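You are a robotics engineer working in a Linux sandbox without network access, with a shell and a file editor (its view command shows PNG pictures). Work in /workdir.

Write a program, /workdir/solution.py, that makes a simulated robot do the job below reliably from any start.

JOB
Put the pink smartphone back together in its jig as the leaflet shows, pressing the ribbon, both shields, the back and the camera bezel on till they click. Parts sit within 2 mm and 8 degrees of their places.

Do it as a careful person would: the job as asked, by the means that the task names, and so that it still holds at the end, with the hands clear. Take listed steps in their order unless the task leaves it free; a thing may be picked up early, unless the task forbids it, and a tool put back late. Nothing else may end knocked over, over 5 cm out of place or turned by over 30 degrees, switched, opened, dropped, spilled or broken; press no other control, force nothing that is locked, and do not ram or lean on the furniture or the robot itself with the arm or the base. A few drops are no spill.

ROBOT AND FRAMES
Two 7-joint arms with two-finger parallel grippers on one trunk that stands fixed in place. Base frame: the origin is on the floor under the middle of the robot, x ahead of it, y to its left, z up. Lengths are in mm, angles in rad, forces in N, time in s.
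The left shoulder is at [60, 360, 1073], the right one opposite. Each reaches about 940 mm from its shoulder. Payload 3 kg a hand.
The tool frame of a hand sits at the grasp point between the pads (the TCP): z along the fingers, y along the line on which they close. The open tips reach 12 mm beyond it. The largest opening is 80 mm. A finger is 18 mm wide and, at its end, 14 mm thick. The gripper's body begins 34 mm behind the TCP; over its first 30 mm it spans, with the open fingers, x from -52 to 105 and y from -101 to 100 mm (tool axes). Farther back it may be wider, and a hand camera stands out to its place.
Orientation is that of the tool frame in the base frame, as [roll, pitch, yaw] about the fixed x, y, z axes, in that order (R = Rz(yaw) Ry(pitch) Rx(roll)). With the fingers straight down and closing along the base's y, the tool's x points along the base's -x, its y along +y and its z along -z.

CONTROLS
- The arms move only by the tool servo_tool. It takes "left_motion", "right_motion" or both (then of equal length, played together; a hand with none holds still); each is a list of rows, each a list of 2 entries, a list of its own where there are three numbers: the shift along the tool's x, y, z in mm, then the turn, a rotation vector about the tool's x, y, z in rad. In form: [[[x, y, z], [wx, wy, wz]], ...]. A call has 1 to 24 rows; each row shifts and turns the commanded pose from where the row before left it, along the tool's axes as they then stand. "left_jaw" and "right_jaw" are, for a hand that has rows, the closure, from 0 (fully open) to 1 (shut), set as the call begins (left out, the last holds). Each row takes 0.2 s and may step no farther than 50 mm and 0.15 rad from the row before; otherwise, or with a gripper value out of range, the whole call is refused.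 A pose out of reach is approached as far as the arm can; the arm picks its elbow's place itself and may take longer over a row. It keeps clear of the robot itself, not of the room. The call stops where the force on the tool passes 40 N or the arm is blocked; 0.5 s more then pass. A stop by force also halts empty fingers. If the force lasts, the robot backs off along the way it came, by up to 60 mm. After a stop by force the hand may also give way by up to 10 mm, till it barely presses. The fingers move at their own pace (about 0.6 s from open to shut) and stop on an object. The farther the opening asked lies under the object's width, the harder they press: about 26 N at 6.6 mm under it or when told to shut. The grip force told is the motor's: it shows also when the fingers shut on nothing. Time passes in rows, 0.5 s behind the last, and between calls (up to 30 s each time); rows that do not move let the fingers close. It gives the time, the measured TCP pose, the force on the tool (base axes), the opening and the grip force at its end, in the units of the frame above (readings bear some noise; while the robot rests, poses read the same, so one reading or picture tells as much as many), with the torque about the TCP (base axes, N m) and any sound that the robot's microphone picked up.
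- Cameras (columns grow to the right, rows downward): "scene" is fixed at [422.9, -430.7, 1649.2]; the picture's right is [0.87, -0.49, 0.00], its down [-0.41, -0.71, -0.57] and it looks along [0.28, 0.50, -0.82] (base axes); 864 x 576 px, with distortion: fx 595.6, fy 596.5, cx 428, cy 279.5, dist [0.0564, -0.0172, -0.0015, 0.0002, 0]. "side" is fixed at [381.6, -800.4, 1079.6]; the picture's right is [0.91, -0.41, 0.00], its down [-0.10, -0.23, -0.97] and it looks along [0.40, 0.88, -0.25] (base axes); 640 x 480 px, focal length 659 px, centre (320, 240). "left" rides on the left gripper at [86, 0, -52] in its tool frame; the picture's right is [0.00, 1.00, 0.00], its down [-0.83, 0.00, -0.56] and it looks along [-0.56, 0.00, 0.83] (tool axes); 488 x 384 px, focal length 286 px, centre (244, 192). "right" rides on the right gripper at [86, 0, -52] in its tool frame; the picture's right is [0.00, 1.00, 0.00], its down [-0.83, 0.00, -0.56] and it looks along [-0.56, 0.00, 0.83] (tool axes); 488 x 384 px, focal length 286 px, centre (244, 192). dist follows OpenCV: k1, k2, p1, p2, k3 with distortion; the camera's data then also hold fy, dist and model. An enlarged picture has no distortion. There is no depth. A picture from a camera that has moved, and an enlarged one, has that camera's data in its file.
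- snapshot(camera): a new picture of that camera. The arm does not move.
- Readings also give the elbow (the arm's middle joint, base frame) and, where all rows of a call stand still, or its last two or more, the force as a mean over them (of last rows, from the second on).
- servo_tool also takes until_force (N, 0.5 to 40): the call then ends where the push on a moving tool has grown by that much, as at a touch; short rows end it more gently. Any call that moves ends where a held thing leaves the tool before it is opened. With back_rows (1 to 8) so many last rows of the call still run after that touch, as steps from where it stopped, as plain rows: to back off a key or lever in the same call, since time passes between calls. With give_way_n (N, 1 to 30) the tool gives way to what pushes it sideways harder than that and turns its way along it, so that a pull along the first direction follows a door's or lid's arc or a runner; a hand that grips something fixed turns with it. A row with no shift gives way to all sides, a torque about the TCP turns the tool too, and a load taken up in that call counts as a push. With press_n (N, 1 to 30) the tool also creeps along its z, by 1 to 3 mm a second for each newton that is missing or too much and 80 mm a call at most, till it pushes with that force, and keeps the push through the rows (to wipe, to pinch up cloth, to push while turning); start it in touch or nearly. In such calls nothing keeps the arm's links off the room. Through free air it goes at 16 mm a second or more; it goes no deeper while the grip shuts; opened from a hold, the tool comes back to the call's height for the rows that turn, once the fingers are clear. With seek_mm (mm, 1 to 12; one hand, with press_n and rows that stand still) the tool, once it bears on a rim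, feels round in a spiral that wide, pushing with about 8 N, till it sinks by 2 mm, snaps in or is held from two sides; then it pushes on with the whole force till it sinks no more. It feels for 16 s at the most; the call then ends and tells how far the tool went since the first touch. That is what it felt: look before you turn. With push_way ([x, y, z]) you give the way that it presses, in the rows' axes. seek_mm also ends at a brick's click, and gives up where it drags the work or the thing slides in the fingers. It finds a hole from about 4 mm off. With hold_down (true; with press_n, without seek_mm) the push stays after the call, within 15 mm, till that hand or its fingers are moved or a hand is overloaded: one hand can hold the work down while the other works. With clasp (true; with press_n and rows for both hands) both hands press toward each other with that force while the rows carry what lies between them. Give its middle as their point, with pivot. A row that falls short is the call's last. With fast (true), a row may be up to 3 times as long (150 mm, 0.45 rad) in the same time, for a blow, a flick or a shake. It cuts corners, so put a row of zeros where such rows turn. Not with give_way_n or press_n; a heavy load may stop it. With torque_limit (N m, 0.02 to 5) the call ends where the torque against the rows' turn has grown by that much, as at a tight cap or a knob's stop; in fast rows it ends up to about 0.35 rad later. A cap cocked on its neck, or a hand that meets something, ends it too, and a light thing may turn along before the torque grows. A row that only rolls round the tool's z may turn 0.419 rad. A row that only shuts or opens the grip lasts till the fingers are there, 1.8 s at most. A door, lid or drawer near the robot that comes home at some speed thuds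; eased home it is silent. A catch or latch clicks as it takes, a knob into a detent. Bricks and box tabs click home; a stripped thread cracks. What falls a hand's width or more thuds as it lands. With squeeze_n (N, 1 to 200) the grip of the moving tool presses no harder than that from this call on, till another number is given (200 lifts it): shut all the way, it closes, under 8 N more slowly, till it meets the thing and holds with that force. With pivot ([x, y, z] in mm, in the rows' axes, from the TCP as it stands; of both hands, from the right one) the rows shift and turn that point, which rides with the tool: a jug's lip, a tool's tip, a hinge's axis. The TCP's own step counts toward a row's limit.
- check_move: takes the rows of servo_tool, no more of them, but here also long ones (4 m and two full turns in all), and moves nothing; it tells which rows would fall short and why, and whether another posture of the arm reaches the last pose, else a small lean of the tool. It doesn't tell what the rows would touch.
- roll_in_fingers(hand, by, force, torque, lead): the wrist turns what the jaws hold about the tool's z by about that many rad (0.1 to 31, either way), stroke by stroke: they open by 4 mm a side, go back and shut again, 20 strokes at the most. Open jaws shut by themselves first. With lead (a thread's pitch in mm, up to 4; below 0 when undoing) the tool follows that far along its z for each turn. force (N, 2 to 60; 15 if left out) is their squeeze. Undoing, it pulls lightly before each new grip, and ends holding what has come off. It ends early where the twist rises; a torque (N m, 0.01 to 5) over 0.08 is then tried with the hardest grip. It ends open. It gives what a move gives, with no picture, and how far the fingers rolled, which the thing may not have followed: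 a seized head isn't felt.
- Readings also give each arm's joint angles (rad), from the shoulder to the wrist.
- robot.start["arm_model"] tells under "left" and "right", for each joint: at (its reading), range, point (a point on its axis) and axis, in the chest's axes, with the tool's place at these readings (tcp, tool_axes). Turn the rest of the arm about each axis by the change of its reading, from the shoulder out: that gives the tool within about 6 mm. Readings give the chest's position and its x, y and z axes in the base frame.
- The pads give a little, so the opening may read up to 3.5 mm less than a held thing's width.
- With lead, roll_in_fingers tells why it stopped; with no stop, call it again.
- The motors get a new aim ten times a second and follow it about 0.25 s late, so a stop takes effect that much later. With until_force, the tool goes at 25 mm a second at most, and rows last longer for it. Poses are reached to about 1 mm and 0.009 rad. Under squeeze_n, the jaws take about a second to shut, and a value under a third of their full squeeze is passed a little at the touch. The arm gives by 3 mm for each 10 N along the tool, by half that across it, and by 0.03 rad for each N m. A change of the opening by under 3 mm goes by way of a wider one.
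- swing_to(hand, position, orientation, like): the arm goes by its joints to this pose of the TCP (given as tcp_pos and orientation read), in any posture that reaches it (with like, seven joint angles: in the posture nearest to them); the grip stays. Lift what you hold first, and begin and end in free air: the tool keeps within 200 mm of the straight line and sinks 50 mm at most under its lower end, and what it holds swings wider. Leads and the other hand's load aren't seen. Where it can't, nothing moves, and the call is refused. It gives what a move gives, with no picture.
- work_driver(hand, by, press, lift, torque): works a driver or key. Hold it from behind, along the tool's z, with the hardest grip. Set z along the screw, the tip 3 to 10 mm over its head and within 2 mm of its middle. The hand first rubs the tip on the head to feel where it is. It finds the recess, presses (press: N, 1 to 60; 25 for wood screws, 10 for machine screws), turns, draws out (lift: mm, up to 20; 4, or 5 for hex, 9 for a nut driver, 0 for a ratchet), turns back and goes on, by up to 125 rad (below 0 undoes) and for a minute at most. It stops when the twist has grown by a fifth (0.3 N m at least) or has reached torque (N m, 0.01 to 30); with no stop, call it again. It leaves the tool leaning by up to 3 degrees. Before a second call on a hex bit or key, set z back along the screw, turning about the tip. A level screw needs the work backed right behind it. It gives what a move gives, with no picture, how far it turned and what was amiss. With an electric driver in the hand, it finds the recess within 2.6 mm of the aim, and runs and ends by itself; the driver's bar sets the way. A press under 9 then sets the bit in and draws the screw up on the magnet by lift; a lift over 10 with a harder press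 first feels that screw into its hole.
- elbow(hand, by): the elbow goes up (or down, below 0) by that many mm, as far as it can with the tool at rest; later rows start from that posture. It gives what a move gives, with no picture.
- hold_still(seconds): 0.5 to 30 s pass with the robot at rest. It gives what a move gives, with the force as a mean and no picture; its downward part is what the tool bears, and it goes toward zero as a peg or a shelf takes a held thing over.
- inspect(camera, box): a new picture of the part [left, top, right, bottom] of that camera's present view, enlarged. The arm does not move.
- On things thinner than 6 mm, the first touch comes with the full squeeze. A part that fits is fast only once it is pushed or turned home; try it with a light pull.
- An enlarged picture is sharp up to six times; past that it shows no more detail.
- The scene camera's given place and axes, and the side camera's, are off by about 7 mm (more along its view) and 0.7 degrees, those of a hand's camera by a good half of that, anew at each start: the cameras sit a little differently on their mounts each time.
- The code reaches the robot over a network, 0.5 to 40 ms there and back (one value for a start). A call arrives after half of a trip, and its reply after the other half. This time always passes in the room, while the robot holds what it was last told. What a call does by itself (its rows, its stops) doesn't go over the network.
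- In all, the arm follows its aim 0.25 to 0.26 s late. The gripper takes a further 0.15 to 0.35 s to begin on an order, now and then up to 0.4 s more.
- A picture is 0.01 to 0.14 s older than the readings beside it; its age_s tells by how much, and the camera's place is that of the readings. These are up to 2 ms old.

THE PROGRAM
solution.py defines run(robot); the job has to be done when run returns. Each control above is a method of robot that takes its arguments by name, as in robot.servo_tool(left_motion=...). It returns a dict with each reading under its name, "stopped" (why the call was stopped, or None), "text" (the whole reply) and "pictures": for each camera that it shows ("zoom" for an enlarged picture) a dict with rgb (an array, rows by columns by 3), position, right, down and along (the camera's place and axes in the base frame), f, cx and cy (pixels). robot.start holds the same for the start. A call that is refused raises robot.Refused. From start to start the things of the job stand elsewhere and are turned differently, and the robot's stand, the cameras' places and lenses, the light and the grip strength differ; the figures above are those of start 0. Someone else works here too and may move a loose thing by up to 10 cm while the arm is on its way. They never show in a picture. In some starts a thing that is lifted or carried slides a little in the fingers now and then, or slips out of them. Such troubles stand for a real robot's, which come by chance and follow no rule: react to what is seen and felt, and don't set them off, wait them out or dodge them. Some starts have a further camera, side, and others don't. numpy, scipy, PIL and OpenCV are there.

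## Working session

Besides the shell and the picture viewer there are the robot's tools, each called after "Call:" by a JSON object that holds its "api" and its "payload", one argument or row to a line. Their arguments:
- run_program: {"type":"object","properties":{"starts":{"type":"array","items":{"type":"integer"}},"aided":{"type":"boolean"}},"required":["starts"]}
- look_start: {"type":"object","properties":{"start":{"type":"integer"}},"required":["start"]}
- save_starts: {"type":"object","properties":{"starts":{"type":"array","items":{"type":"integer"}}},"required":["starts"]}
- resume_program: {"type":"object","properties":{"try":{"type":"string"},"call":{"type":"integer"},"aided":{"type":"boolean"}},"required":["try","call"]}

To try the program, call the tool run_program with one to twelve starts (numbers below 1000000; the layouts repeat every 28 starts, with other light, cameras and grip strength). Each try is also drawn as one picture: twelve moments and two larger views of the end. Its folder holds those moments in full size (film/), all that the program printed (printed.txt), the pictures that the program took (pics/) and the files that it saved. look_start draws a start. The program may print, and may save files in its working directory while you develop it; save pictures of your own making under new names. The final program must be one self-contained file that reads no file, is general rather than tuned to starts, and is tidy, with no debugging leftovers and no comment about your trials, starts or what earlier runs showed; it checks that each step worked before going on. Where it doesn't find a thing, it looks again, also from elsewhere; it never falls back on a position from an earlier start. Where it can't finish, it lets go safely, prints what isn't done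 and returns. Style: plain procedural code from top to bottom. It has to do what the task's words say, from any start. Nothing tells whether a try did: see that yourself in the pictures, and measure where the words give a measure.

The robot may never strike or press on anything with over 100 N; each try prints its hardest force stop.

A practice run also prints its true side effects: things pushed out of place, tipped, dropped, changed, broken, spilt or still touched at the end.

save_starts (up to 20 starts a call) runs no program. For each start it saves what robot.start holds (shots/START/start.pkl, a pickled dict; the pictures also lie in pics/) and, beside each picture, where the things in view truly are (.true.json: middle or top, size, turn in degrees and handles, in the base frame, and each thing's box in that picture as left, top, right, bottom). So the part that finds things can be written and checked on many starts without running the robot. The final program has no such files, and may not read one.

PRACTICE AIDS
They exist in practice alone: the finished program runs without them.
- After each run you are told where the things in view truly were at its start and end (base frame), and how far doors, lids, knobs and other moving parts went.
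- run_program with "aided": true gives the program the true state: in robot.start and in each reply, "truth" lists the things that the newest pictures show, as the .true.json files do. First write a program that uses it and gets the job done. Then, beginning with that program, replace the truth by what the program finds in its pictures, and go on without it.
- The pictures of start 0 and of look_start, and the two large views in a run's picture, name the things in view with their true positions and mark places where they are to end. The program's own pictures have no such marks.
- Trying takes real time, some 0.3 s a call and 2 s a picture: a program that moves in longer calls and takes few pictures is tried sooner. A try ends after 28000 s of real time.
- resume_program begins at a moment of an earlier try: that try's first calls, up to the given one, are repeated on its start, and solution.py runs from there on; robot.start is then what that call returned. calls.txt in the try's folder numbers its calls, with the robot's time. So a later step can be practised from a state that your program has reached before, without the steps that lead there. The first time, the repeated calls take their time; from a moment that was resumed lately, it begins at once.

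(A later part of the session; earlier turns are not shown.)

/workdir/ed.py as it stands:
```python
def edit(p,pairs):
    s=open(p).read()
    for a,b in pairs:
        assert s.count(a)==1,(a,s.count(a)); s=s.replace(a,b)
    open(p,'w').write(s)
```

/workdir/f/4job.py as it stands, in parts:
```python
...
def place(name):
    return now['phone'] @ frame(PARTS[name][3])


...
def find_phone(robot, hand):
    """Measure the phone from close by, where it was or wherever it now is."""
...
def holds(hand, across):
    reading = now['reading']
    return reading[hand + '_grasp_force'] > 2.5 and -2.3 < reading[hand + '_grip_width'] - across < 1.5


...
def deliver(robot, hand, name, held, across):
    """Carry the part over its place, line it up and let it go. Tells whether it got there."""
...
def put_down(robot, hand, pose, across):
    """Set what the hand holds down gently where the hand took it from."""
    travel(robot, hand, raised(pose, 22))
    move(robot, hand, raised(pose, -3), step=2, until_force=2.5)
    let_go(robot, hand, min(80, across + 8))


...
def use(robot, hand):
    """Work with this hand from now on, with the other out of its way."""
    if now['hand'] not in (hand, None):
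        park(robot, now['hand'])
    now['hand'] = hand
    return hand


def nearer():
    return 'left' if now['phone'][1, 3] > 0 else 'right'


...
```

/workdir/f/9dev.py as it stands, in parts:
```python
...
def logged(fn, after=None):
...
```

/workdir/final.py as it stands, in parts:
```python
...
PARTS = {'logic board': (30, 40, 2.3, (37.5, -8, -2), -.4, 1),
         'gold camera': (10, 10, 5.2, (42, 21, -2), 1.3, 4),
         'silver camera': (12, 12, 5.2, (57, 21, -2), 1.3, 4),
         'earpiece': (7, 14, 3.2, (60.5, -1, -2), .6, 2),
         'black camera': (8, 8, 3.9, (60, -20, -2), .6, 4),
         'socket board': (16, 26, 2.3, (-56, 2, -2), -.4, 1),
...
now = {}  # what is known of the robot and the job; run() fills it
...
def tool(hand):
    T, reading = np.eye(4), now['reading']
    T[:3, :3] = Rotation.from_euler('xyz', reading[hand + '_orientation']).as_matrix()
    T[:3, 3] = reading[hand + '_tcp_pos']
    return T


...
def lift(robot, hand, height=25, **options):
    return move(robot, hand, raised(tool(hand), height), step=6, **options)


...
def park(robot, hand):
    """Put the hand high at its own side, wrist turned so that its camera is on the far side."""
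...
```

```bash
cd /workdir && cat f/4job.py f/9dev.py
```

```text
# ---------------------------------------------------------------- the phone and its jig
def place(name):
    return now['phone'] @ frame(PARTS[name][3])


def body(name, T):
    length, width, height = PARTS[name][:3]
    return T, (-length / 2 - .1, -width / 2 - .1, 0), (length / 2 + .1, width / 2 + .1, height - .3)


def bodies(*but):
    return [body(name, place(name)) for name in now['fitted'] if name not in but]


def phone_outlines(names):
    """The outlines of the chassis with these parts in it."""
    return OUTLINES['chassis'] * ('back' not in names) + [
        (x + PARTS[name][3][0], y + PARTS[name][3][1], length, width, foot + PARTS[name][3][2], top + PARTS[name][3][2], *rest)
        for name in names if name in ('back', 'bezel') or 'back' not in names
        for x, y, length, width, foot, top, *rest in OUTLINES[name]]


def sight_phone(view, hand, shift=0, boxes=()):
    """Measure the phone anew, within shift mm of where it was. Tells whether the view shows it there."""
    outlines = phone_outlines([name for name in now['fitted'] if name in CLICKING])
    view = behind(view, [*boxes, *bodies('back')])
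    last = level(*now['phone'][:2, 3], now['deck'][hand], yaw_of(now['phone']))
    T, share = refine([view], outlines, last, STEADY, (4, 3, 2, 2))
    if shift:
        moved = refine([view], outlines, search(view, outlines, last, shift, shift / 100), LYING)
        if moved[1] > share + (.1 if norm(moved[0][:2, 3] - T[:2, 3]) > 1 else -.03):
            T, share = moved
    if share > .55:
        now['phone'] = T
    return share > .55


def spot_phone(robot, hand):
    """Find the phone roughly, from high up."""
    x, y = now['phone'][:2, 3]
    for dx, dy, lean in ((-40, 0, .6), (0, 130, .4), (0, -130, .4), (-120, 0, .6)):
        point = (x + dx, y + dy, TABLE + DECK)
        look_from(robot, hand, point, 0, lean, 360, opening=80)
        found = spot(shoot(robot, hand, point, 500), phone_outlines(now['fitted']), TABLE + DECK, 1)
        if found and found[0][0] > .42:
            now['phone'] = found[0][1]
            return
    raise RuntimeError('the phone is not to be seen')


def find_phone(robot, hand):
    """Measure the phone from close by, where it was or wherever it now is."""
    for lean in (.4, .4, .2):
        look_from(robot, hand, now['phone'][:3, 3], 0, lean, 200, opening=80)
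        if sight_phone(shoot(robot, hand, now['phone'][:3, 3], 170), hand, 12):
            return
        spot_phone(robot, hand)
    raise RuntimeError('the phone cannot be measured')


def calibrate(robot, hand):
    """Find how the hand's camera really sits, and the chassis, from several views of the empty chassis."""
    outlines, free = OUTLINES['chassis'], (20, 20, 20, .03, .03, .1)
    for attempt in range(3):
        tools, seen = [], []
        for yaw, lean in ((0, .75), (.7, .2), (0, .1), (-.7, .3), (-1.3, .2), (-.4, .55)):
            look_from(robot, hand, now['phone'][:3, 3], yaw * SIDE[hand], lean, 160, opening=80)
            view = shoot(robot, hand, now['phone'][:3, 3], 135)
            T, _ = refine([view], outlines, search(view, outlines, now['phone'], 22, .08), free, (12, 10, 8, 6))
            T, share = refine([view], outlines, T, free, (4, 3, 2, 2))
            if share > .6:
                tools.append(view['tool'])
                seen.append(inv(view['eye']) @ T)

        def misfit(x):
            camera, chassis = MOUNT @ frame(x[:3], x[3:6]), level(*x[6:])
            return np.concatenate([apart(chassis, A @ camera @ B) / [.13, .13, .1, .0012, .0012, .0008]
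                                   for A, B in zip(tools, seen)] + [x[:6] / [5, 5, 5, .008, .008, .008]])

        if len(seen) >= 5:
            best = least_squares(misfit, np.r_[np.zeros(6), now['phone'][:3, 3], yaw_of(now['phone'])],
                                 x_scale='jac', loss='soft_l1', f_scale=2)
            if np.sqrt(np.mean(best.fun ** 2)) < 2.5:
                now['camera'][hand] = MOUNT @ frame(best.x[:3], best.x[3:6])
                now['phone'], now['deck'][hand] = level(*best.x[6:]), best.x[8]
                return
        spot_phone(robot, hand)
    raise RuntimeError(f'the {hand} camera cannot be calibrated')


def pull_jig(robot, hand):
    """Draw the jig, by the chassis in it, to where both hands can work on all of it."""
    hold = level(-15, 0, 9) @ leaning(.35)
    for attempt in range(4):
        distance = min(130 - now['pulled'], now['phone'][0, 3] - 635)
        if distance < 20:
            return
        travel(robot, hand, raised(now['phone'] @ hold, 25), opening=80)
        if sight_phone(shoot(robot, hand, now['phone'][:3, 3], 110), hand, 6):
            before = now['phone'][0, 3]
            if not move(robot, hand, now['phone'] @ hold, step=5, until_force=5):
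                play(robot, hand, [STILL] * 7, opening=0, squeeze_n=16)
                if holds(hand, 66):
                    # Bearing down keeps the chassis from riding up over the jig's stops.
                    play(robot, hand, [STILL] * 4, press_n=6, push_way=downward(hand))
                    move(robot, hand, frame((-distance, 0, 0)) @ tool(hand), step=7, press_n=6, push_way=downward(hand))
                    now['phone'] = level(*(tool(hand) @ inv(hold))[:3, 3], yaw_of(now['phone']))
                    now['pulled'] += before - now['phone'][0, 3]
            let_go(robot, hand, 80)
        find_phone(robot, hand)
    raise RuntimeError('the jig cannot be drawn within reach')


def push_jig_back(robot, hand):
    """Push the jig by its near end, with the back of a finger, as far as it was drawn."""
    gap = 6
    for attempt in range(5):
        if now['pulled'] < 15:
            return
        if attempt == 0:
            find_phone(robot, hand)
        before = now['phone'][0, 3]
        start = now['phone'] @ level(-88 - 14 - gap, 0, -2, SIDE[hand] * np.pi / 2) @ leaning(0)
        travel(robot, hand, raised(start, 40), opening=0)
        if not move(robot, hand, start, step=5, until_force=4):
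            move(robot, hand, frame((now['pulled'] + gap, 0, 0)) @ start, step=4, until_force=15)
            now['phone'] = frame((max(0, tool(hand)[0, 3] - start[0, 3] - gap), 0, 0)) @ now['phone']
            move(robot, hand, frame((-8, 0, 0)) @ tool(hand), step=4)
        lift(robot, hand, 45)
        find_phone(robot, hand)
        now['pulled'] -= now['phone'][0, 3] - before
    if now['pulled'] > 15:
        raise RuntimeError('the jig is not back in its place')


# ---------------------------------------------------------------- finding and taking a part
def posts(hand):
    return now['deck'][hand] - DECK + POSTS


def survey(robot, hand, x, y, tiled):
    """Views from high over the point: one wide, or four closer ones for small parts."""
    look_from(robot, hand, (x - 45, y, posts(hand)), 0, .6, 370, opening=0)
    tiles = [(x + dx, y + dy, posts(hand)) for dx in (-72, 72) for dy in (-92, 92)]
    return [shoot(robot, hand, tile, 195) for tile in tiles] if tiled else [shoot(robot, hand, (x, y, posts(hand)), 550)]


def sightings(views, hand, name, mat=None):
    """Where the part may be in these views, likeliest first; never where another part has been fitted."""
    found = [pair for view in views for pair in spot(view, OUTLINES[name], posts(hand), PARTS[name][5], mat=mat)]
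    return [T for _, T in distinct([(score, T) for score, T in found if not is_fitted(T, name)], max(PARTS[name][:2]) / 2)]


def is_fitted(T, name):
    """Whether what was taken for this part, at T, is another part of its layer that is already in the phone."""
    return any(norm(T[:2, 3] - place(other)[:2, 3]) < 5 and PARTS[other][3][2] == PARTS[name][3][2] for other in now['fitted'])


def find(robot, hand, name, guesses, yaw, misses):
    """Look for the part: where it is expected, then round there, then over the hand's side of the table."""
    small, side = hand == 'left', SIDE[hand]
    x, y = guesses[0][:2, 3] if guesses else (750, 200 * side)
    for station in ((x, y), (790, 350 * side), (700, 230 * side), (x + 40, y - 80 * side), (670, 100 * side), None):
        for guess in guesses:
            found = examine(robot, hand, name, guess, yaw, misses)
            if found:
                return found
        if station:
            views = survey(robot, hand, *station, small)
            guesses = sightings(views, hand, name) if small else sightings(views, hand, name, TEAL)[:2] + sightings(views, hand, name)[:2]
    raise RuntimeError(f'the {name} is not to be found')


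def examine(robot, hand, name, guess, yaw, misses):
    """Look closely at what may be the part, then from over the grip. Gives (pose, grip, width gripped) or None."""
    outlines, size, turns = OUTLINES[name], max(PARTS[name][:2]), PARTS[name][5]
    point = (*guess[:2, 3], posts(hand))
    look_close(robot, hand, point, .45, size, min(80, PARTS[name][1] + 14))
    above = shoot(robot, hand, point, 1.2 * size + 45)
    T, share = recognise(above, hand, name)
    if share < .6:
        return None
    # Of the turns in which the part looks the same, take the one nearest to the expected yaw.
    T = T @ level(0, 0, 0, round((yaw - yaw_of(T)) * turns / 2 / np.pi) * 2 * np.pi / turns)
    T, grip, across = choose_grip(robot, hand, name, T, misses)
    margin = 14 if abs(T[2, 3] - posts(hand)) < 2 else 8
    if travel(robot, hand, raised(T @ grip, max(22, posts(hand) + 22 - T[2, 3])), opening=min(80, across + margin)):
        return None
    close = shoot(robot, hand, T[:3, 3], size + 22)
    T, share = measure([close, above], outlines, T, 4, .03)
    if np.arccos(min(1, T[2, 2])) * size < 1.5:
        z = posts(hand) if abs(T[2, 3] - posts(hand)) < 1.2 else T[2, 3]
        T, share = refine([close], outlines, level(*T[:2, 3], z, yaw_of(T)), LYING)
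    # An empty pocket can pass for a dark part, but for one that lies inside the chassis.
    x, y, z = carry(inv(now['phone']), T[:3, 3])
    return (T, grip, across) if share > .55 and not (abs(x) < 69 and abs(y) < 33 and z < -3) else None


def recognise(view, hand, name):
    """The part's pose in a close view from above, at whatever height it lies, and the share of its edges that fit."""
    outlines, size, eye = OUTLINES[name], max(PARTS[name][:2]), view['eye'][:3, 3]
    turn, best = .8 if PARTS[name][5] == 4 else .15, (None, 0)
    for score, T in spot(view, outlines, posts(hand), PARTS[name][5], fine=1.5)[:2]:
        if is_fitted(T, name):
            continue
        for z in posts(hand) + np.array([0, -6, 6, -12]):
            guess = frame((T[:3, 3] - eye) * (z - T[2, 3]) / (T[2, 3] - eye[2])) @ T
            fit = refine([view], outlines, search(view, outlines, guess, 2 + size / 30, turn), (5, 5, 1.5, .02, .02, .2))
            if fit[1] > best[1] + .05:
                best = fit
            if best[1] > .8:
                return best
    return best


def headroom(pose, across, margin, boxes):
    """How far the tool must rise from the pose for its fingers, opened margin mm a side, to clear the boxes."""
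    tips = carry(pose, [(x, side * (across / 2 + y), 12) for x in range(-9, 10) for y in range(15 + margin) for side in (1, -1)])
    need = -np.inf
    for T, low, high in boxes:
        own = carry(inv(T), tips)
        over = ((own[:, :2] > np.array(low[:2]) - 1) & (own[:, :2] < np.array(high[:2]) + 1)).all(1)
        need = np.max(high[2] + .3 - own[over, 2], initial=need)
    return need


def phone_boxes():
    return [(now['phone'], (-69, -33, -9), (69, 33, .5)), *bodies()]


def choose_grip(robot, hand, name, T, misses):
    """The part's pose, a tool frame in it that has room and reach, and the width gripped. Each miss skips a choice."""
    length, width, _, _, depth, turns = PARTS[name]
    # Where the other parts stand or stood there are posts, and so there are where this one has fallen off its own.
    stands = [body(other, seen[0]) for other, seen in now['seen'].items()
              if seen and (norm(seen[0][:2, 3] - T[:2, 3]) > 12 or abs(T[2, 3] - posts(hand)) > 2)]
    choices = []
    for turn in np.array([0, .5, -.5, 1]) * np.pi * SIDE[hand]:
        same = round(turn * turns / 2 / np.pi) * 2 * np.pi / turns
        pose, askew = T @ level(0, 0, 0, same), turn - same
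        along, across = (width, length) if abs(askew) > 1 else (length, width)
        if across > 70 or abs(askew) > 2 or abs(yaw_of(pose)) > 2.8 or abs(yaw_of(pose) + askew) > 2.3:
            continue
        for shift in (0, -15, 15) if along > 42 else (0,):
            grips = [level(0, 0, 0, askew) @ frame((shift - 2.5, 0, depth)) @ fingertips(lean) for lean in (.25, .45)]
            need = headroom(pose @ grips[0], across, 5, stands + phone_boxes())
            cost = max(0, need) // 1.5 + clearance(name, inv(grips[0]), across) // 5 + abs(shift) / 30
            choices.append((cost, pose, grips, across))
    choices.sort(key=lambda choice: choice[0])
    for k in range(len(choices)):
        _, pose, grips, across = choices[(k + misses) % len(choices)]
        for grip in grips:
            if reachable(robot, hand, raised(pose @ grip, 25), pose @ grip, raised(place(name) @ grip, 25), place(name) @ grip):
                return pose, grip, across
    raise RuntimeError(f'the {name} lies out of reach')


def holds(hand, across):
    reading = now['reading']
    return reading[hand + '_grasp_force'] > 2.5 and -2.3 < reading[hand + '_grip_width'] - across < 1.5


def let_go(robot, hand, opening):
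    play(robot, hand, [STILL] * 4, opening=opening)
    lift(robot, hand)


def in_jaws(held, spread):
    """A spread given along and across the jaws, in the held part's own axes."""
    return np.array(spread)[[1, 0, 2, 4, 3, 5]] if abs(held[1, 0]) > .7 else spread


def grasp(robot, hand, name, T, grip, across):
    """Take the part up. Gives its frame in the tool frame, or None."""
    pose = T @ grip
    if not move(robot, hand, raised(pose, 2), step=5, until_force=3):
        if abs(T[2, 3] - posts(hand)) < .5:
            settle(robot, hand, pose, np.eye(4), (0, 0), .6)
        else:
            move(robot, hand, raised(pose, -.6), step=1, until_force=2)
    if tool(hand)[2, 3] - pose[2, 3] > OUTLINES[name][0][5] - PARTS[name][4] + .5:
        lift(robot, hand)
        return None
    for _ in range(2):
        if not holds(hand, across):
            play(robot, hand, [STILL] * 9, opening=across - 3.5, squeeze_n=10 if across > 15 else 6)
    if holds(hand, across):
        # The jaws have squared the part and drawn it to their middle.
        view = shoot(robot, hand, T[:3, 3], max(PARTS[name][:2]) + 12)
        held = inv(grip)
        held[[0, 2], 3] = (inv(view['tool']) @ T)[[0, 2], 3]
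        T = search(view, OUTLINES[name], view['tool'] @ held, 1.5, 0)
        T, share = refine([view], OUTLINES[name], T, in_jaws(held, (1, .15, .08, .002, .01, .002)))
        if share > .5:
            lift(robot, hand, 22)
            return inv(view['tool']) @ T
    let_go(robot, hand, min(80, across + 10))
    return None
< truncated lines 299-337 >
....25 if length < 42 else .3
    high = raised(place(name) @ inv(held), clearance(name, held, across) + 4)
    if move(robot, hand, raised(high, 12), high, step=10):
        return False
    for attempt in range(6):
        if not holds(hand, across):
            return False
        view = shoot(robot, hand, (tool(hand) @ held)[:3, 3], max(25, length, .8 * width) + 30)
        held = sight_held(view, name, held)
        sight_phone(view, hand, 0, [body(name, view['tool'] @ held)])
        goal = raised(place(name), clearance(name, held, across))
        e = apart(goal, view['tool'] @ held)
        if attempt and max(abs(e[:2])) < within + .04 * attempt and abs(e[2]) < 1 or attempt == 5:
            break
        if settle(robot, hand, goal, held, (length / 2, width / 2), within):
            return False
    let_go(robot, hand, min(80, across + 4))
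    return True


def put_down(robot, hand, pose, across):
    """Set what the hand holds down gently where the hand took it from."""
    travel(robot, hand, raised(pose, 22))
    move(robot, hand, raised(pose, -3), step=2, until_force=2.5)
    let_go(robot, hand, min(80, across + 8))


def inspect_place(robot, hand, name):
    """How the part lies, as shift and turn from its place, by two views; None if it isn't there."""
    length, width, _, (_, _, depth) = PARTS[name][:4]
    size, views = max(length, width), []
    for lean in (.1, .6):
        look_close(robot, hand, place(name)[:3, 3], lean, size, 60)
        view = shoot(robot, hand, place(name)[:3, 3], max(length, .8 * width) + 35)
        mask = [body(name, place(name))]
        if not (name == 'back' or sight_phone(view, hand, 0, mask) or sight_phone(view, hand, 4, mask)):
            find_phone(robot, hand)
            return None
        views.append((view, now['phone']))
    # Tie both views to the phone, and leave out what the pocket's rim hides.
    x, y = length / 2 + .3, width / 2 + .3
    rim = [(place(name) @ frame(turn=(0, 0, k * np.pi / 2)), ((x, y)[k % 2], -99, -1), (99, 99, 1.9))
           for k in range(4) if depth < 0]
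    views = [dict(view, eye=now['phone'] @ inv(phone) @ view['eye'], screens=view['screens'] + rim + bodies(name, 'back'))
             for view, phone in views]
    # A dark part's own edge doesn't show against its dark pocket, so the rest must fit the better.
    outlines, least = (OUTLINES[name][1:], .7) if OUTLINES[name][0][-1] == DARK else (OUTLINES[name], .53)
    T, share = measure(views[::-1], outlines, place(name), min(3 + size / 6, 12), .2)
    e = apart(place(name), T)
    e[5] *= any(outline[3] for outline in outlines)  # circles show no turn
    return e if share > least and e[2] > -.6 else None


def nudge(robot, hand, name, e):
    """Slide a part that lies a little off its place there, under the edge of the shut fingers."""
    T, goal = place(name) @ frame(e[:3], e[3:]), place(name)
    top = level(*carry(T, (0, 0, PARTS[name][2])), yaw_of(T))
    pose = top @ fingertips(.25)
    travel(robot, hand, raised(pose, 15), opening=0)
    move(robot, hand, raised(pose, 3), step=3)
    settle(robot, hand, raised(pose, 3), np.eye(4), (0, 0), .6)
    if move(robot, hand, raised(pose, -3), step=1, until_force=2):
        way = goal[:2, 3] - T[:2, 3]
        slide = level(*(T[:2, 3] + way * (1 + .4 / max(norm(way), .5))), 0, -e[5]) @ level(*-T[:2, 3], 0)
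        rows = rows_between(tool(hand), slide @ tool(hand), .5, .02)
        play(robot, hand, rows + [STILL], press_n=2, push_way=downward(hand))
    lift(robot, hand)


def press(robot, hand, name):
    """Press on the part's middle with the shut fingers, no harder than it takes to click."""
    pose, snaps = place(name) @ frame((0, 0, PARTS[name][2] + 12)) @ leaning(0), now['snaps']
    travel(robot, hand, raised(pose, 15), opening=0)
    move(robot, hand, raised(pose, 3.5), step=3)
    move(robot, hand, raised(pose, -1), step=.4, until_force=2.5)
    # A hard push on the bezel, which is far from the middle, would lever the back off.
    for force in (3, 4.5, 6) if name == 'bezel' else (4, 7, 10):
        if now['snaps'] == snaps:
            play(robot, hand, [STILL] * 10, press_n=force)
    lift(robot, hand)


def secure(robot, hand):
    """If a part has popped off again, press those that lie open till it is back on."""
    laid = [name for name in CLICKING if name in now['fitted']]
    for name in 2 * (laid[laid.index('back'):] if 'back' in laid else laid[::-1]):
        if now['snaps'] - now['pops'] < len(laid):
            press(robot, hand, name)


def seat(robot, hand, name):
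    """See that the part sits in its place, and click it home if it is to click. Tells whether it does."""
    length, width = PARTS[name][:2]
    pressed, snaps = False, now['snaps']
    for attempt in range(4):
        e = inspect_place(robot, hand, name)
        if e is None or norm(e[:2]) > 4.5 or abs(e[5]) * max(length, width) > 5:
            return False
        proud = e[2] + abs(e[3]) * width / 2 + abs(e[4]) * length / 2
        off = norm(e[:2]) + abs(e[5]) * max(length, width) / 4
        if name not in CLICKING and e[2] < .65 and proud < 1.7 and off < 1.5:
            return True
        pressed = name in CLICKING and off < 1.3 and not pressed
        if pressed:
            press(robot, hand, name)
        elif attempt < 3:
            nudge(robot, hand, name, e)
        if name in CLICKING and now['snaps'] > snaps:
            return True
    return False


def fit(robot, hand, name):
    """Fetch the part and put it in; fetch it again from wherever it ends up if that fails."""
    guesses, yaw, misses = now['seen'][name], now['yaw'][hand], 0
    for attempt in range(9):
        T, grip, across = find(robot, hand, name, guesses, yaw, misses)
        if attempt == 0 and abs(T[2, 3] - posts(hand)) < .5:
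            now['seen'] = {other: [S for S in seen if norm(S[:2, 3] - T[:2, 3]) > 12] for other, seen in now['seen'].items()}
            now['seen'][name] = [T]
            if PARTS[name][5] == 1:
                now['yaw'][hand] = yaw_of(T)
        held = grasp(robot, hand, name, T, grip, across)
        misses = misses + (attempt > 0) if held is None else 0
        if held is not None:
            if deliver(robot, hand, name, held, across):
                T = place(name)
            elif holds(hand, across):
                put_down(robot, hand, T @ inv(held), across)
            else:
                T = tool(hand) @ held
                lift(robot, hand, opening=min(80, across + 4))
        if norm(T[:2, 3] - place(name)[:2, 3]) < 5 and seat(robot, hand, name):
            now['fitted'].append(name)
            return
        guesses, yaw = [T], yaw_of(T)
    raise RuntimeError(f'the {name} will not go into its place')


# ---------------------------------------------------------------- the job
def use(robot, hand):
    """Work with this hand from now on, with the other out of its way."""
    if now['hand'] not in (hand, None):
        park(robot, now['hand'])
    now['hand'] = hand
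    return hand


def nearer():
    return 'left' if now['phone'][1, 3] > 0 else 'right'


def assemble(robot):
    park(robot, 'right')
    park(robot, 'left')
    spot_phone(robot, use(robot, 'left'))
    first = use(robot, nearer())
    calibrate(robot, first)
    pull_jig(robot, first)
    calibrate(robot, use(robot, 'right' if first == 'left' else 'left'))
    # The small parts lie on the left, the large ones on the right.
    hands = {name: 'left' if max(PARTS[name][:2]) < 42 else 'right' for name in PARTS}
    for name in PARTS:
        hand = use(robot, hands[name])
        if name not in now['seen']:
            small = hand == 'left'
            views = survey(robot, hand, 750, 290 if small else -230, small)
            now['seen'].update({other: sightings(views, hand, other, None if small else TEAL)
                                for other in PARTS if hands[other] == hand})
        fit(robot, hand, name)
        secure(robot, hand)
    if now['snaps'] - now['pops'] < len(CLICKING):
        raise RuntimeError('a part has popped off and will not click home')


def run(robot):
    now.update(reading=robot.start, snaps=0, pops=0, hand=None, phone=level(780, 30, TABLE + DECK), pulled=0.0,
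               camera=dict.fromkeys(SIDE, MOUNT), deck=dict.fromkeys(SIDE, TABLE + DECK),
               gaps={hand: [] for hand in SIDE}, yaw=dict.fromkeys(SIDE, 0), seen={}, fitted=[])
    for step in (lambda: assemble(robot), lambda: push_jig_back(robot, use(robot, nearer())), lambda: use(robot, None)):
        try:
            step()
        except (RuntimeError, robot.Refused) as trouble:
            print('Stopped:', trouble)
    missing = [name for name in PARTS if name not in now['fitted']]
    print('Not fitted: ' + ', '.join(missing) if missing else 'The phone is together.')


# ================================================================ development logging
import pickle, time, traceback
np.set_printoptions(precision=2, suppress=True, linewidth=220)
LOG = open('log.txt', 'w'); VIEWS = []; STACK = []; EVENTS = []
def fmt(x):
    if isinstance(x, np.ndarray) and x.shape == (4, 4):
        tilt = np.degrees(np.arccos(min(1, abs(x[2, 2]))))
        return '<%.1f %.1f %.1f y%.1f%s>' % (*x[:3, 3], np.degrees(yaw_of(x)), ' t%.1f' % tilt if tilt > .5 else '')
    if isinstance(x, np.ndarray) and x.shape == (6,): return '[%.2f %.2f %.2f | %.1f %.1f %.1f]' % (*x[:3], *np.degrees(x[3:]))
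    if isinstance(x, (tuple, list)): return '(' + ' '.join(map(fmt, x)) + ')'
    if isinstance(x, (float, np.floating)): return '%.2f' % x
    return str(x)
def say(*a):
    print('%4.0f c%d' % (now['reading']['time_s'], CALLS[0]), '.' * len(STACK), *map(fmt, a), file=LOG, flush=True)
CALLS = [0]; FINDS = {}
def flush(keep):
    while len(VIEWS) > keep:
        v = VIEWS.pop(0); raw = np.clip(v['image'][..., ::-1], 0, 255).astype('u1').copy(); im = raw.copy(); txt = ''
        for k, (nm, (vv, o, T, share)) in enumerate(v['fits'].items()):
            for p in contour(vv, o, T)[1]: cv2.circle(im, tuple(np.round(p * 16).astype(int)), 10, (0, 0, 255) if nm == 'chassis' else (0, 255, 0), -1, cv2.LINE_AA, 4)
            txt += ' %.2f' % share
        im = im[::-1, ::-1].copy(); cv2.putText(im, txt, (380, 378), 0, .5, (0, 255, 255), 1)
        cv2.imwrite(v['tag'] + '.jpg', im, [1, 85])
        pickle.dump((dict(v, image=cv2.imencode('.png', raw)[1], fits={n: (f[0]['screens'], f[0]['eye'], f[2], f[3]) for n, f in v['fits'].items()})), open(v['tag'] + '.pkl', 'wb'))
NV = [0]; PART = ['']
_shoot = shoot
def shoot(*a):
    v = _shoot(*a); v['fits'] = {}; v['tag'] = 'n%03d_%s_%s' % (NV[0], PART[0].replace(' ', '')[:6], STACK[-1][:7] if STACK else ''); NV[0] += 1
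    v['state'] = {k: (list(now[k]) if isinstance(now[k], list) else now[k]) for k in ('phone', 'fitted', 'deck', 'hand')}
    flush(2); VIEWS.append(v); return v
def oname(o): return ([n for n in OUTLINES if OUTLINES[n] is o or OUTLINES[n][1:] == o] + ['chassis'])[0]
def mark(views, o, r):
    for v in views: v['fits'][oname(o)] = (v, o, *r)
_refine = refine
def refine(views, o, *a):
    r = _refine(views, o, *a); mark(views, o, r); LAST[0] = r; return r
LAST = [None]
_measure = measure
def measure(views, o, *a):
    r = _measure(views, o, *a); mark(views, o, r); say('measure', views[0]['tag'][:4], r); return r
HEARD = ['']
_note = note
def note(reply):
    HEARD[0] += str(reply.get('heard') or ''); return _note(reply)
_play = play
def play(robot, hand, rows, opening=None, **options):
    h = len(HEARD[0]); r = _play(robot, hand, rows, opening, **options); rd = now['reading']; now['heard'] = HEARD[0]
    q = rd[hand + '_joint angles']
    if abs(q[4]) > 2: say('WRIST', q, tool(hand))
    if r or len(now['heard']) > h:
        say('!', now['heard'][h:], (r or '')[:90], tool(hand), 'w', rd[hand + '_grip_width'], 'F', rd[hand + '_wrist_force'], options.get('press_n', ''))
        if now['heard'][h:] not in ('', 'snap') or 'left the tool' in (r or '') or 'block' in (r or ''): EVENTS.append('%s:%s' % (PART[0][:6], now['heard'][h:] or r[:25]))
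    return r
def logged(fn, after=None):
    def g(*a, **k):
        if fn.__name__ == 'fit': PART[0] = a[2]; say('==', a[2])
        if fn.__name__ in ('nudge', 'put_down') or fn.__name__ == 'find' and FINDS.setdefault(PART[0], []).append(0) is None and len(FINDS[PART[0]]) > 1: EVENTS.append('%s:%s' % (PART[0][:6], fn.__name__))
        c = CALLS[0]; before = now['phone']; STACK.append(fn.__name__)
        try: r = fn(*a, **k)
        finally: STACK.pop()
        t = after(r, a, c, before) if after else (r,)
        if t is not None: say(fn.__name__, *t)
        return r
    globals()[fn.__name__] = g
for fn in (fit, nudge, press, seat, deliver, put_down, inspect_place): logged(fn)
logged(find, lambda r, a, c, b: None)
logged(park, lambda r, a, c, b: (a[1], EVENTS.append('unwind')) if len(STACK) else None)
logged(survey, lambda r, a, c, b: a[2:4])
logged(sightings, lambda r, a, c, b: (a[2], *r))
logged(examine, lambda r, a, c, b: (r and (r[0], r[2], LAST[0][1]),))
logged(recognise, lambda r, a, c, b: (a[0]['tag'][:4], r, mark([a[0]], OUTLINES[a[2]], r) if r[0] is not None else ''))
logged(grasp, lambda r, a, c, b: (r is not None and apart(inv(a[4]), r), 'w', now['reading'][a[1] + '_grip_width'], now['reading'][a[1] + '_grasp_force'], LAST[0][1]))
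logged(settle, lambda r, a, c, b: (CALLS[0] - c, apart(a[2], tool(a[1]) @ a[3]), r or ''))
logged(sight_held, lambda r, a, c, b: (a[0]['tag'][:4], '' if r is a[2] else ('SLID', apart(a[2], r)), 'at', apart(place(a[1]), a[0]['tool'] @ r), LAST[0][1]))
logged(sight_phone, lambda r, a, c, b: (a[0]['tag'][:4], apart(b, now['phone']), LAST[0][1]))
for fn in (spot_phone, find_phone, pull_jig, push_jig_back): logged(fn, lambda r, a, c, b: (a[1], now['phone'], now['pulled']))
logged(calibrate, lambda r, a, c, b: (a[1], apart(MOUNT, now['camera'][a[1]]), now['phone']))
logged(travel, lambda r, a, c, b: r and (r, a[2], tool(a[1]), now['reading'][a[1] + '_joint angles']))
logged(reachable, lambda r, a, c, b: None if r else (a[3], a[5]))
_ls = least_squares
def least_squares(*a, **k):
    r = _ls(*a, **k); say('lsq', len(r.fun), np.sqrt(np.mean(r.fun ** 2))); return r
class Counting:
    def __init__(s, r): s.r = r
    def __getattr__(s, n):
        x = getattr(s.r, n)
        if n in ('start', 'Refused'): return x
        def g(**k):
            CALLS[0] += 1; r = x(**k)
            if n in ('check_move', 'inspect') and r.get('heard'): say('HEARD IN', n, r['heard']); EVENTS.append('heard in ' + n)
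            if n == 'check_move' and 'every row is in reach' not in r['text']: say('CM', r['text'][:330].replace('\n', ' '), now['reading'][now['hand'] + '_joint angles'])
            return r
        return g
_run = run
def run(robot):
    try: _run(Counting(robot))
    except Exception: traceback.print_exc(file=LOG); print(traceback.format_exc()[-600:])
    flush(0); LOG.flush(); print('calls', CALLS[0], 'pics', NV[0], ' '.join(EVENTS)[:400])
```

```bash
cd /workdir && sed -n 295,345p f/4job.py
```

```text
            lift(robot, hand, 22)
            return inv(view['tool']) @ T
    let_go(robot, hand, min(80, across + 10))
    return None


# ---------------------------------------------------------------- putting a part in
def clearance(name, held, across):
    """How far over its place to let the part go, so that neither it nor the opening fingers touch the phone."""
    return max(headroom(place(name) @ inv(held), across, 3, phone_boxes()), 1.5 if name in CLICKING else 2) + .85


def sight_held(view, name, held):
    """The part's frame in the tool frame, in case it has slid in the fingers."""
    outlines, T = OUTLINES[name], view['tool'] @ held
    firm, share = refine([view], outlines, T, in_jaws(held, (.3, .15, .05, .002, .01, .002)))
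    moved = norm(firm[:3, 3] - T[:3, 3]) > .3
    if moved or share < .7:
        fits = [refine([view], outlines, guess, in_jaws(held, (.7, .15, 1.5, .005, .1, .003)), (10, 6, 4, 2.5, 2))
                for guess in (T, raised(T, -1.5), search(view, outlines, T, 5, 0))]
        slid, slid_share = max(fits, key=lambda fit: fit[1])
        if slid_share > max(.55, share + (-.02 if moved else .15)):
            return inv(view['tool']) @ slid
    return held


def deliver(robot, hand, name, held, across):
    """Carry the part over its place, line it up and let it go. Tells whether it got there."""
    length, width = PARTS[name][:2]
    origin, other = tool(hand), 'right' if hand == 'left' else 'left'
    for attempt in range(3):
        beside = raised(place(name) @ inv(held), 24) @ frame((0, -SIDE[hand] * (across / 2 + 25), 0))
        if not holds(hand, across) or travel(robot, hand, beside) or not holds(hand, across):
            return False
        view = shoot(robot, hand, carry(now['phone'], (.6 * PARTS[name][3][0], 0, 0)), 60 + length / 2 + width / 2)
        if sight_phone(view, hand, 6, [body(name, view['tool'] @ held)]):
            break
        travel(robot, hand, overhead(origin))
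        find_phone(robot, other)
        park(robot, other)
    else:
        return False
    within = .25 if length < 42 else .3
    high = raised(place(name) @ inv(held), clearance(name, held, across) + 4)
    if move(robot, hand, raised(high, 12), high, step=10):
        return False
    for attempt in range(6):
        if not holds(hand, across):
            return False
        view = shoot(robot, hand, (tool(hand) @ held)[:3, 3], max(25, length, .8 * width) + 30)
        held = sight_held(view, name, held)
```

```bash
cd /workdir && cat > e50.py <<'EOF'
from ed import edit
edit('f/4job.py', [
('''def push_jig_back(robot, hand):
    """Push the jig by its near end, with the back of a finger, as far as it was drawn."""
    gap = 6
    for attempt in range(5):
        if now['pulled'] < 15:
            return
        if attempt == 0:
            find_phone(robot, hand)
        before''', '''def push_jig_back(robot):
    """Push the jig by its near end, with the back of a finger, as far as it was drawn."""
    if now['pulled'] < 15:
        return
    hand, gap = use(robot, nearer()), 6
    find_phone(robot, hand)
    for attempt in range(5):
        before'''),
('''        now['pulled'] -= now['phone'][0, 3] - before
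    if now['pulled'] > 15:
        raise RuntimeError('the jig is not back in its place')
''', '''        now['pulled'] -= now['phone'][0, 3] - before
        if now['pulled'] < 15:
            return
    raise RuntimeError('the jig is not back in its place')
'''),
('''        if held is not None:
            if deliver(robot, hand, name, held, across):
                T = place(name)
            elif holds(hand, across):
                put_down(robot, hand, T @ inv(held), across)
            else:
                T = tool(hand) @ held
                lift(robot, hand, opening=min(80, across + 4))
''', '''        if held is not None:
            T = bring(robot, hand, name, T, held, across)
'''),
('''def inspect_place(robot, hand, name):
''', '''def bring(robot, hand, name, T, held, across):
    """Deliver the part taken from T, or else put it back. Gives the pose near which it now lies."""
    delivered = False
    try:
        delivered = deliver(robot, hand, name, held, across)
    finally:
        if not delivered and holds(hand, across):
            put_down(robot, hand, T @ inv(held), across)
        elif not delivered:
            T = tool(hand) @ held
            lift(robot, hand, opening=min(80, across + 4))
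    return place(name) if delivered else T


def inspect_place(robot, hand, name):
'''),
('''def assemble(robot):
    park(robot, 'right')
    park(robot, 'left')
    spot_phone''', '''def stand_clear(robot):
    """Park both hands, first the one that was at work."""
    for hand in ('left', 'right') if now['hand'] == 'left' else ('right', 'left'):
        park(robot, hand)


def assemble(robot):
    stand_clear(robot)
    spot_phone'''),
('''    for step in (lambda: assemble(robot), lambda: push_jig_back(robot, use(robot, nearer())), lambda: use(robot, None)):
        try:
            step()
        except (RuntimeError, robot.Refused) as trouble:
            print('Stopped:', trouble)
    missing = [name for name in PARTS if name not in now['fitted']]
    print('Not fitted: ' + ', '.join(missing) if missing else 'The phone is together.')
''', '''    troubles = []
    for step in (assemble, push_jig_back, stand_clear):
        try:
            step(robot)
        except (RuntimeError, robot.Refused) as trouble:
            troubles.append(str(trouble))
    troubles += [f'the {name} is not fitted' for name in PARTS if name not in now['fitted']]
    print('Not done: ' + '; '.join(troubles) if troubles else 'The phone is together.')
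'''),
])
edit('f/9dev.py', [
("for fn in (spot_phone, find_phone, pull_jig, push_jig_back): logged(fn, lambda r, a, c, b: (a[1], now['phone'], now['pulled']))",
 "for fn in (spot_phone, find_phone, pull_jig, push_jig_back): logged(fn, lambda r, a, c, b: (now['hand'], now['phone'], now['pulled']))"),
])
EOF
python3 e50.py && ./build.sh && python3 -m pyflakes final.py 2>/dev/null
```

```text
995 final.py
```

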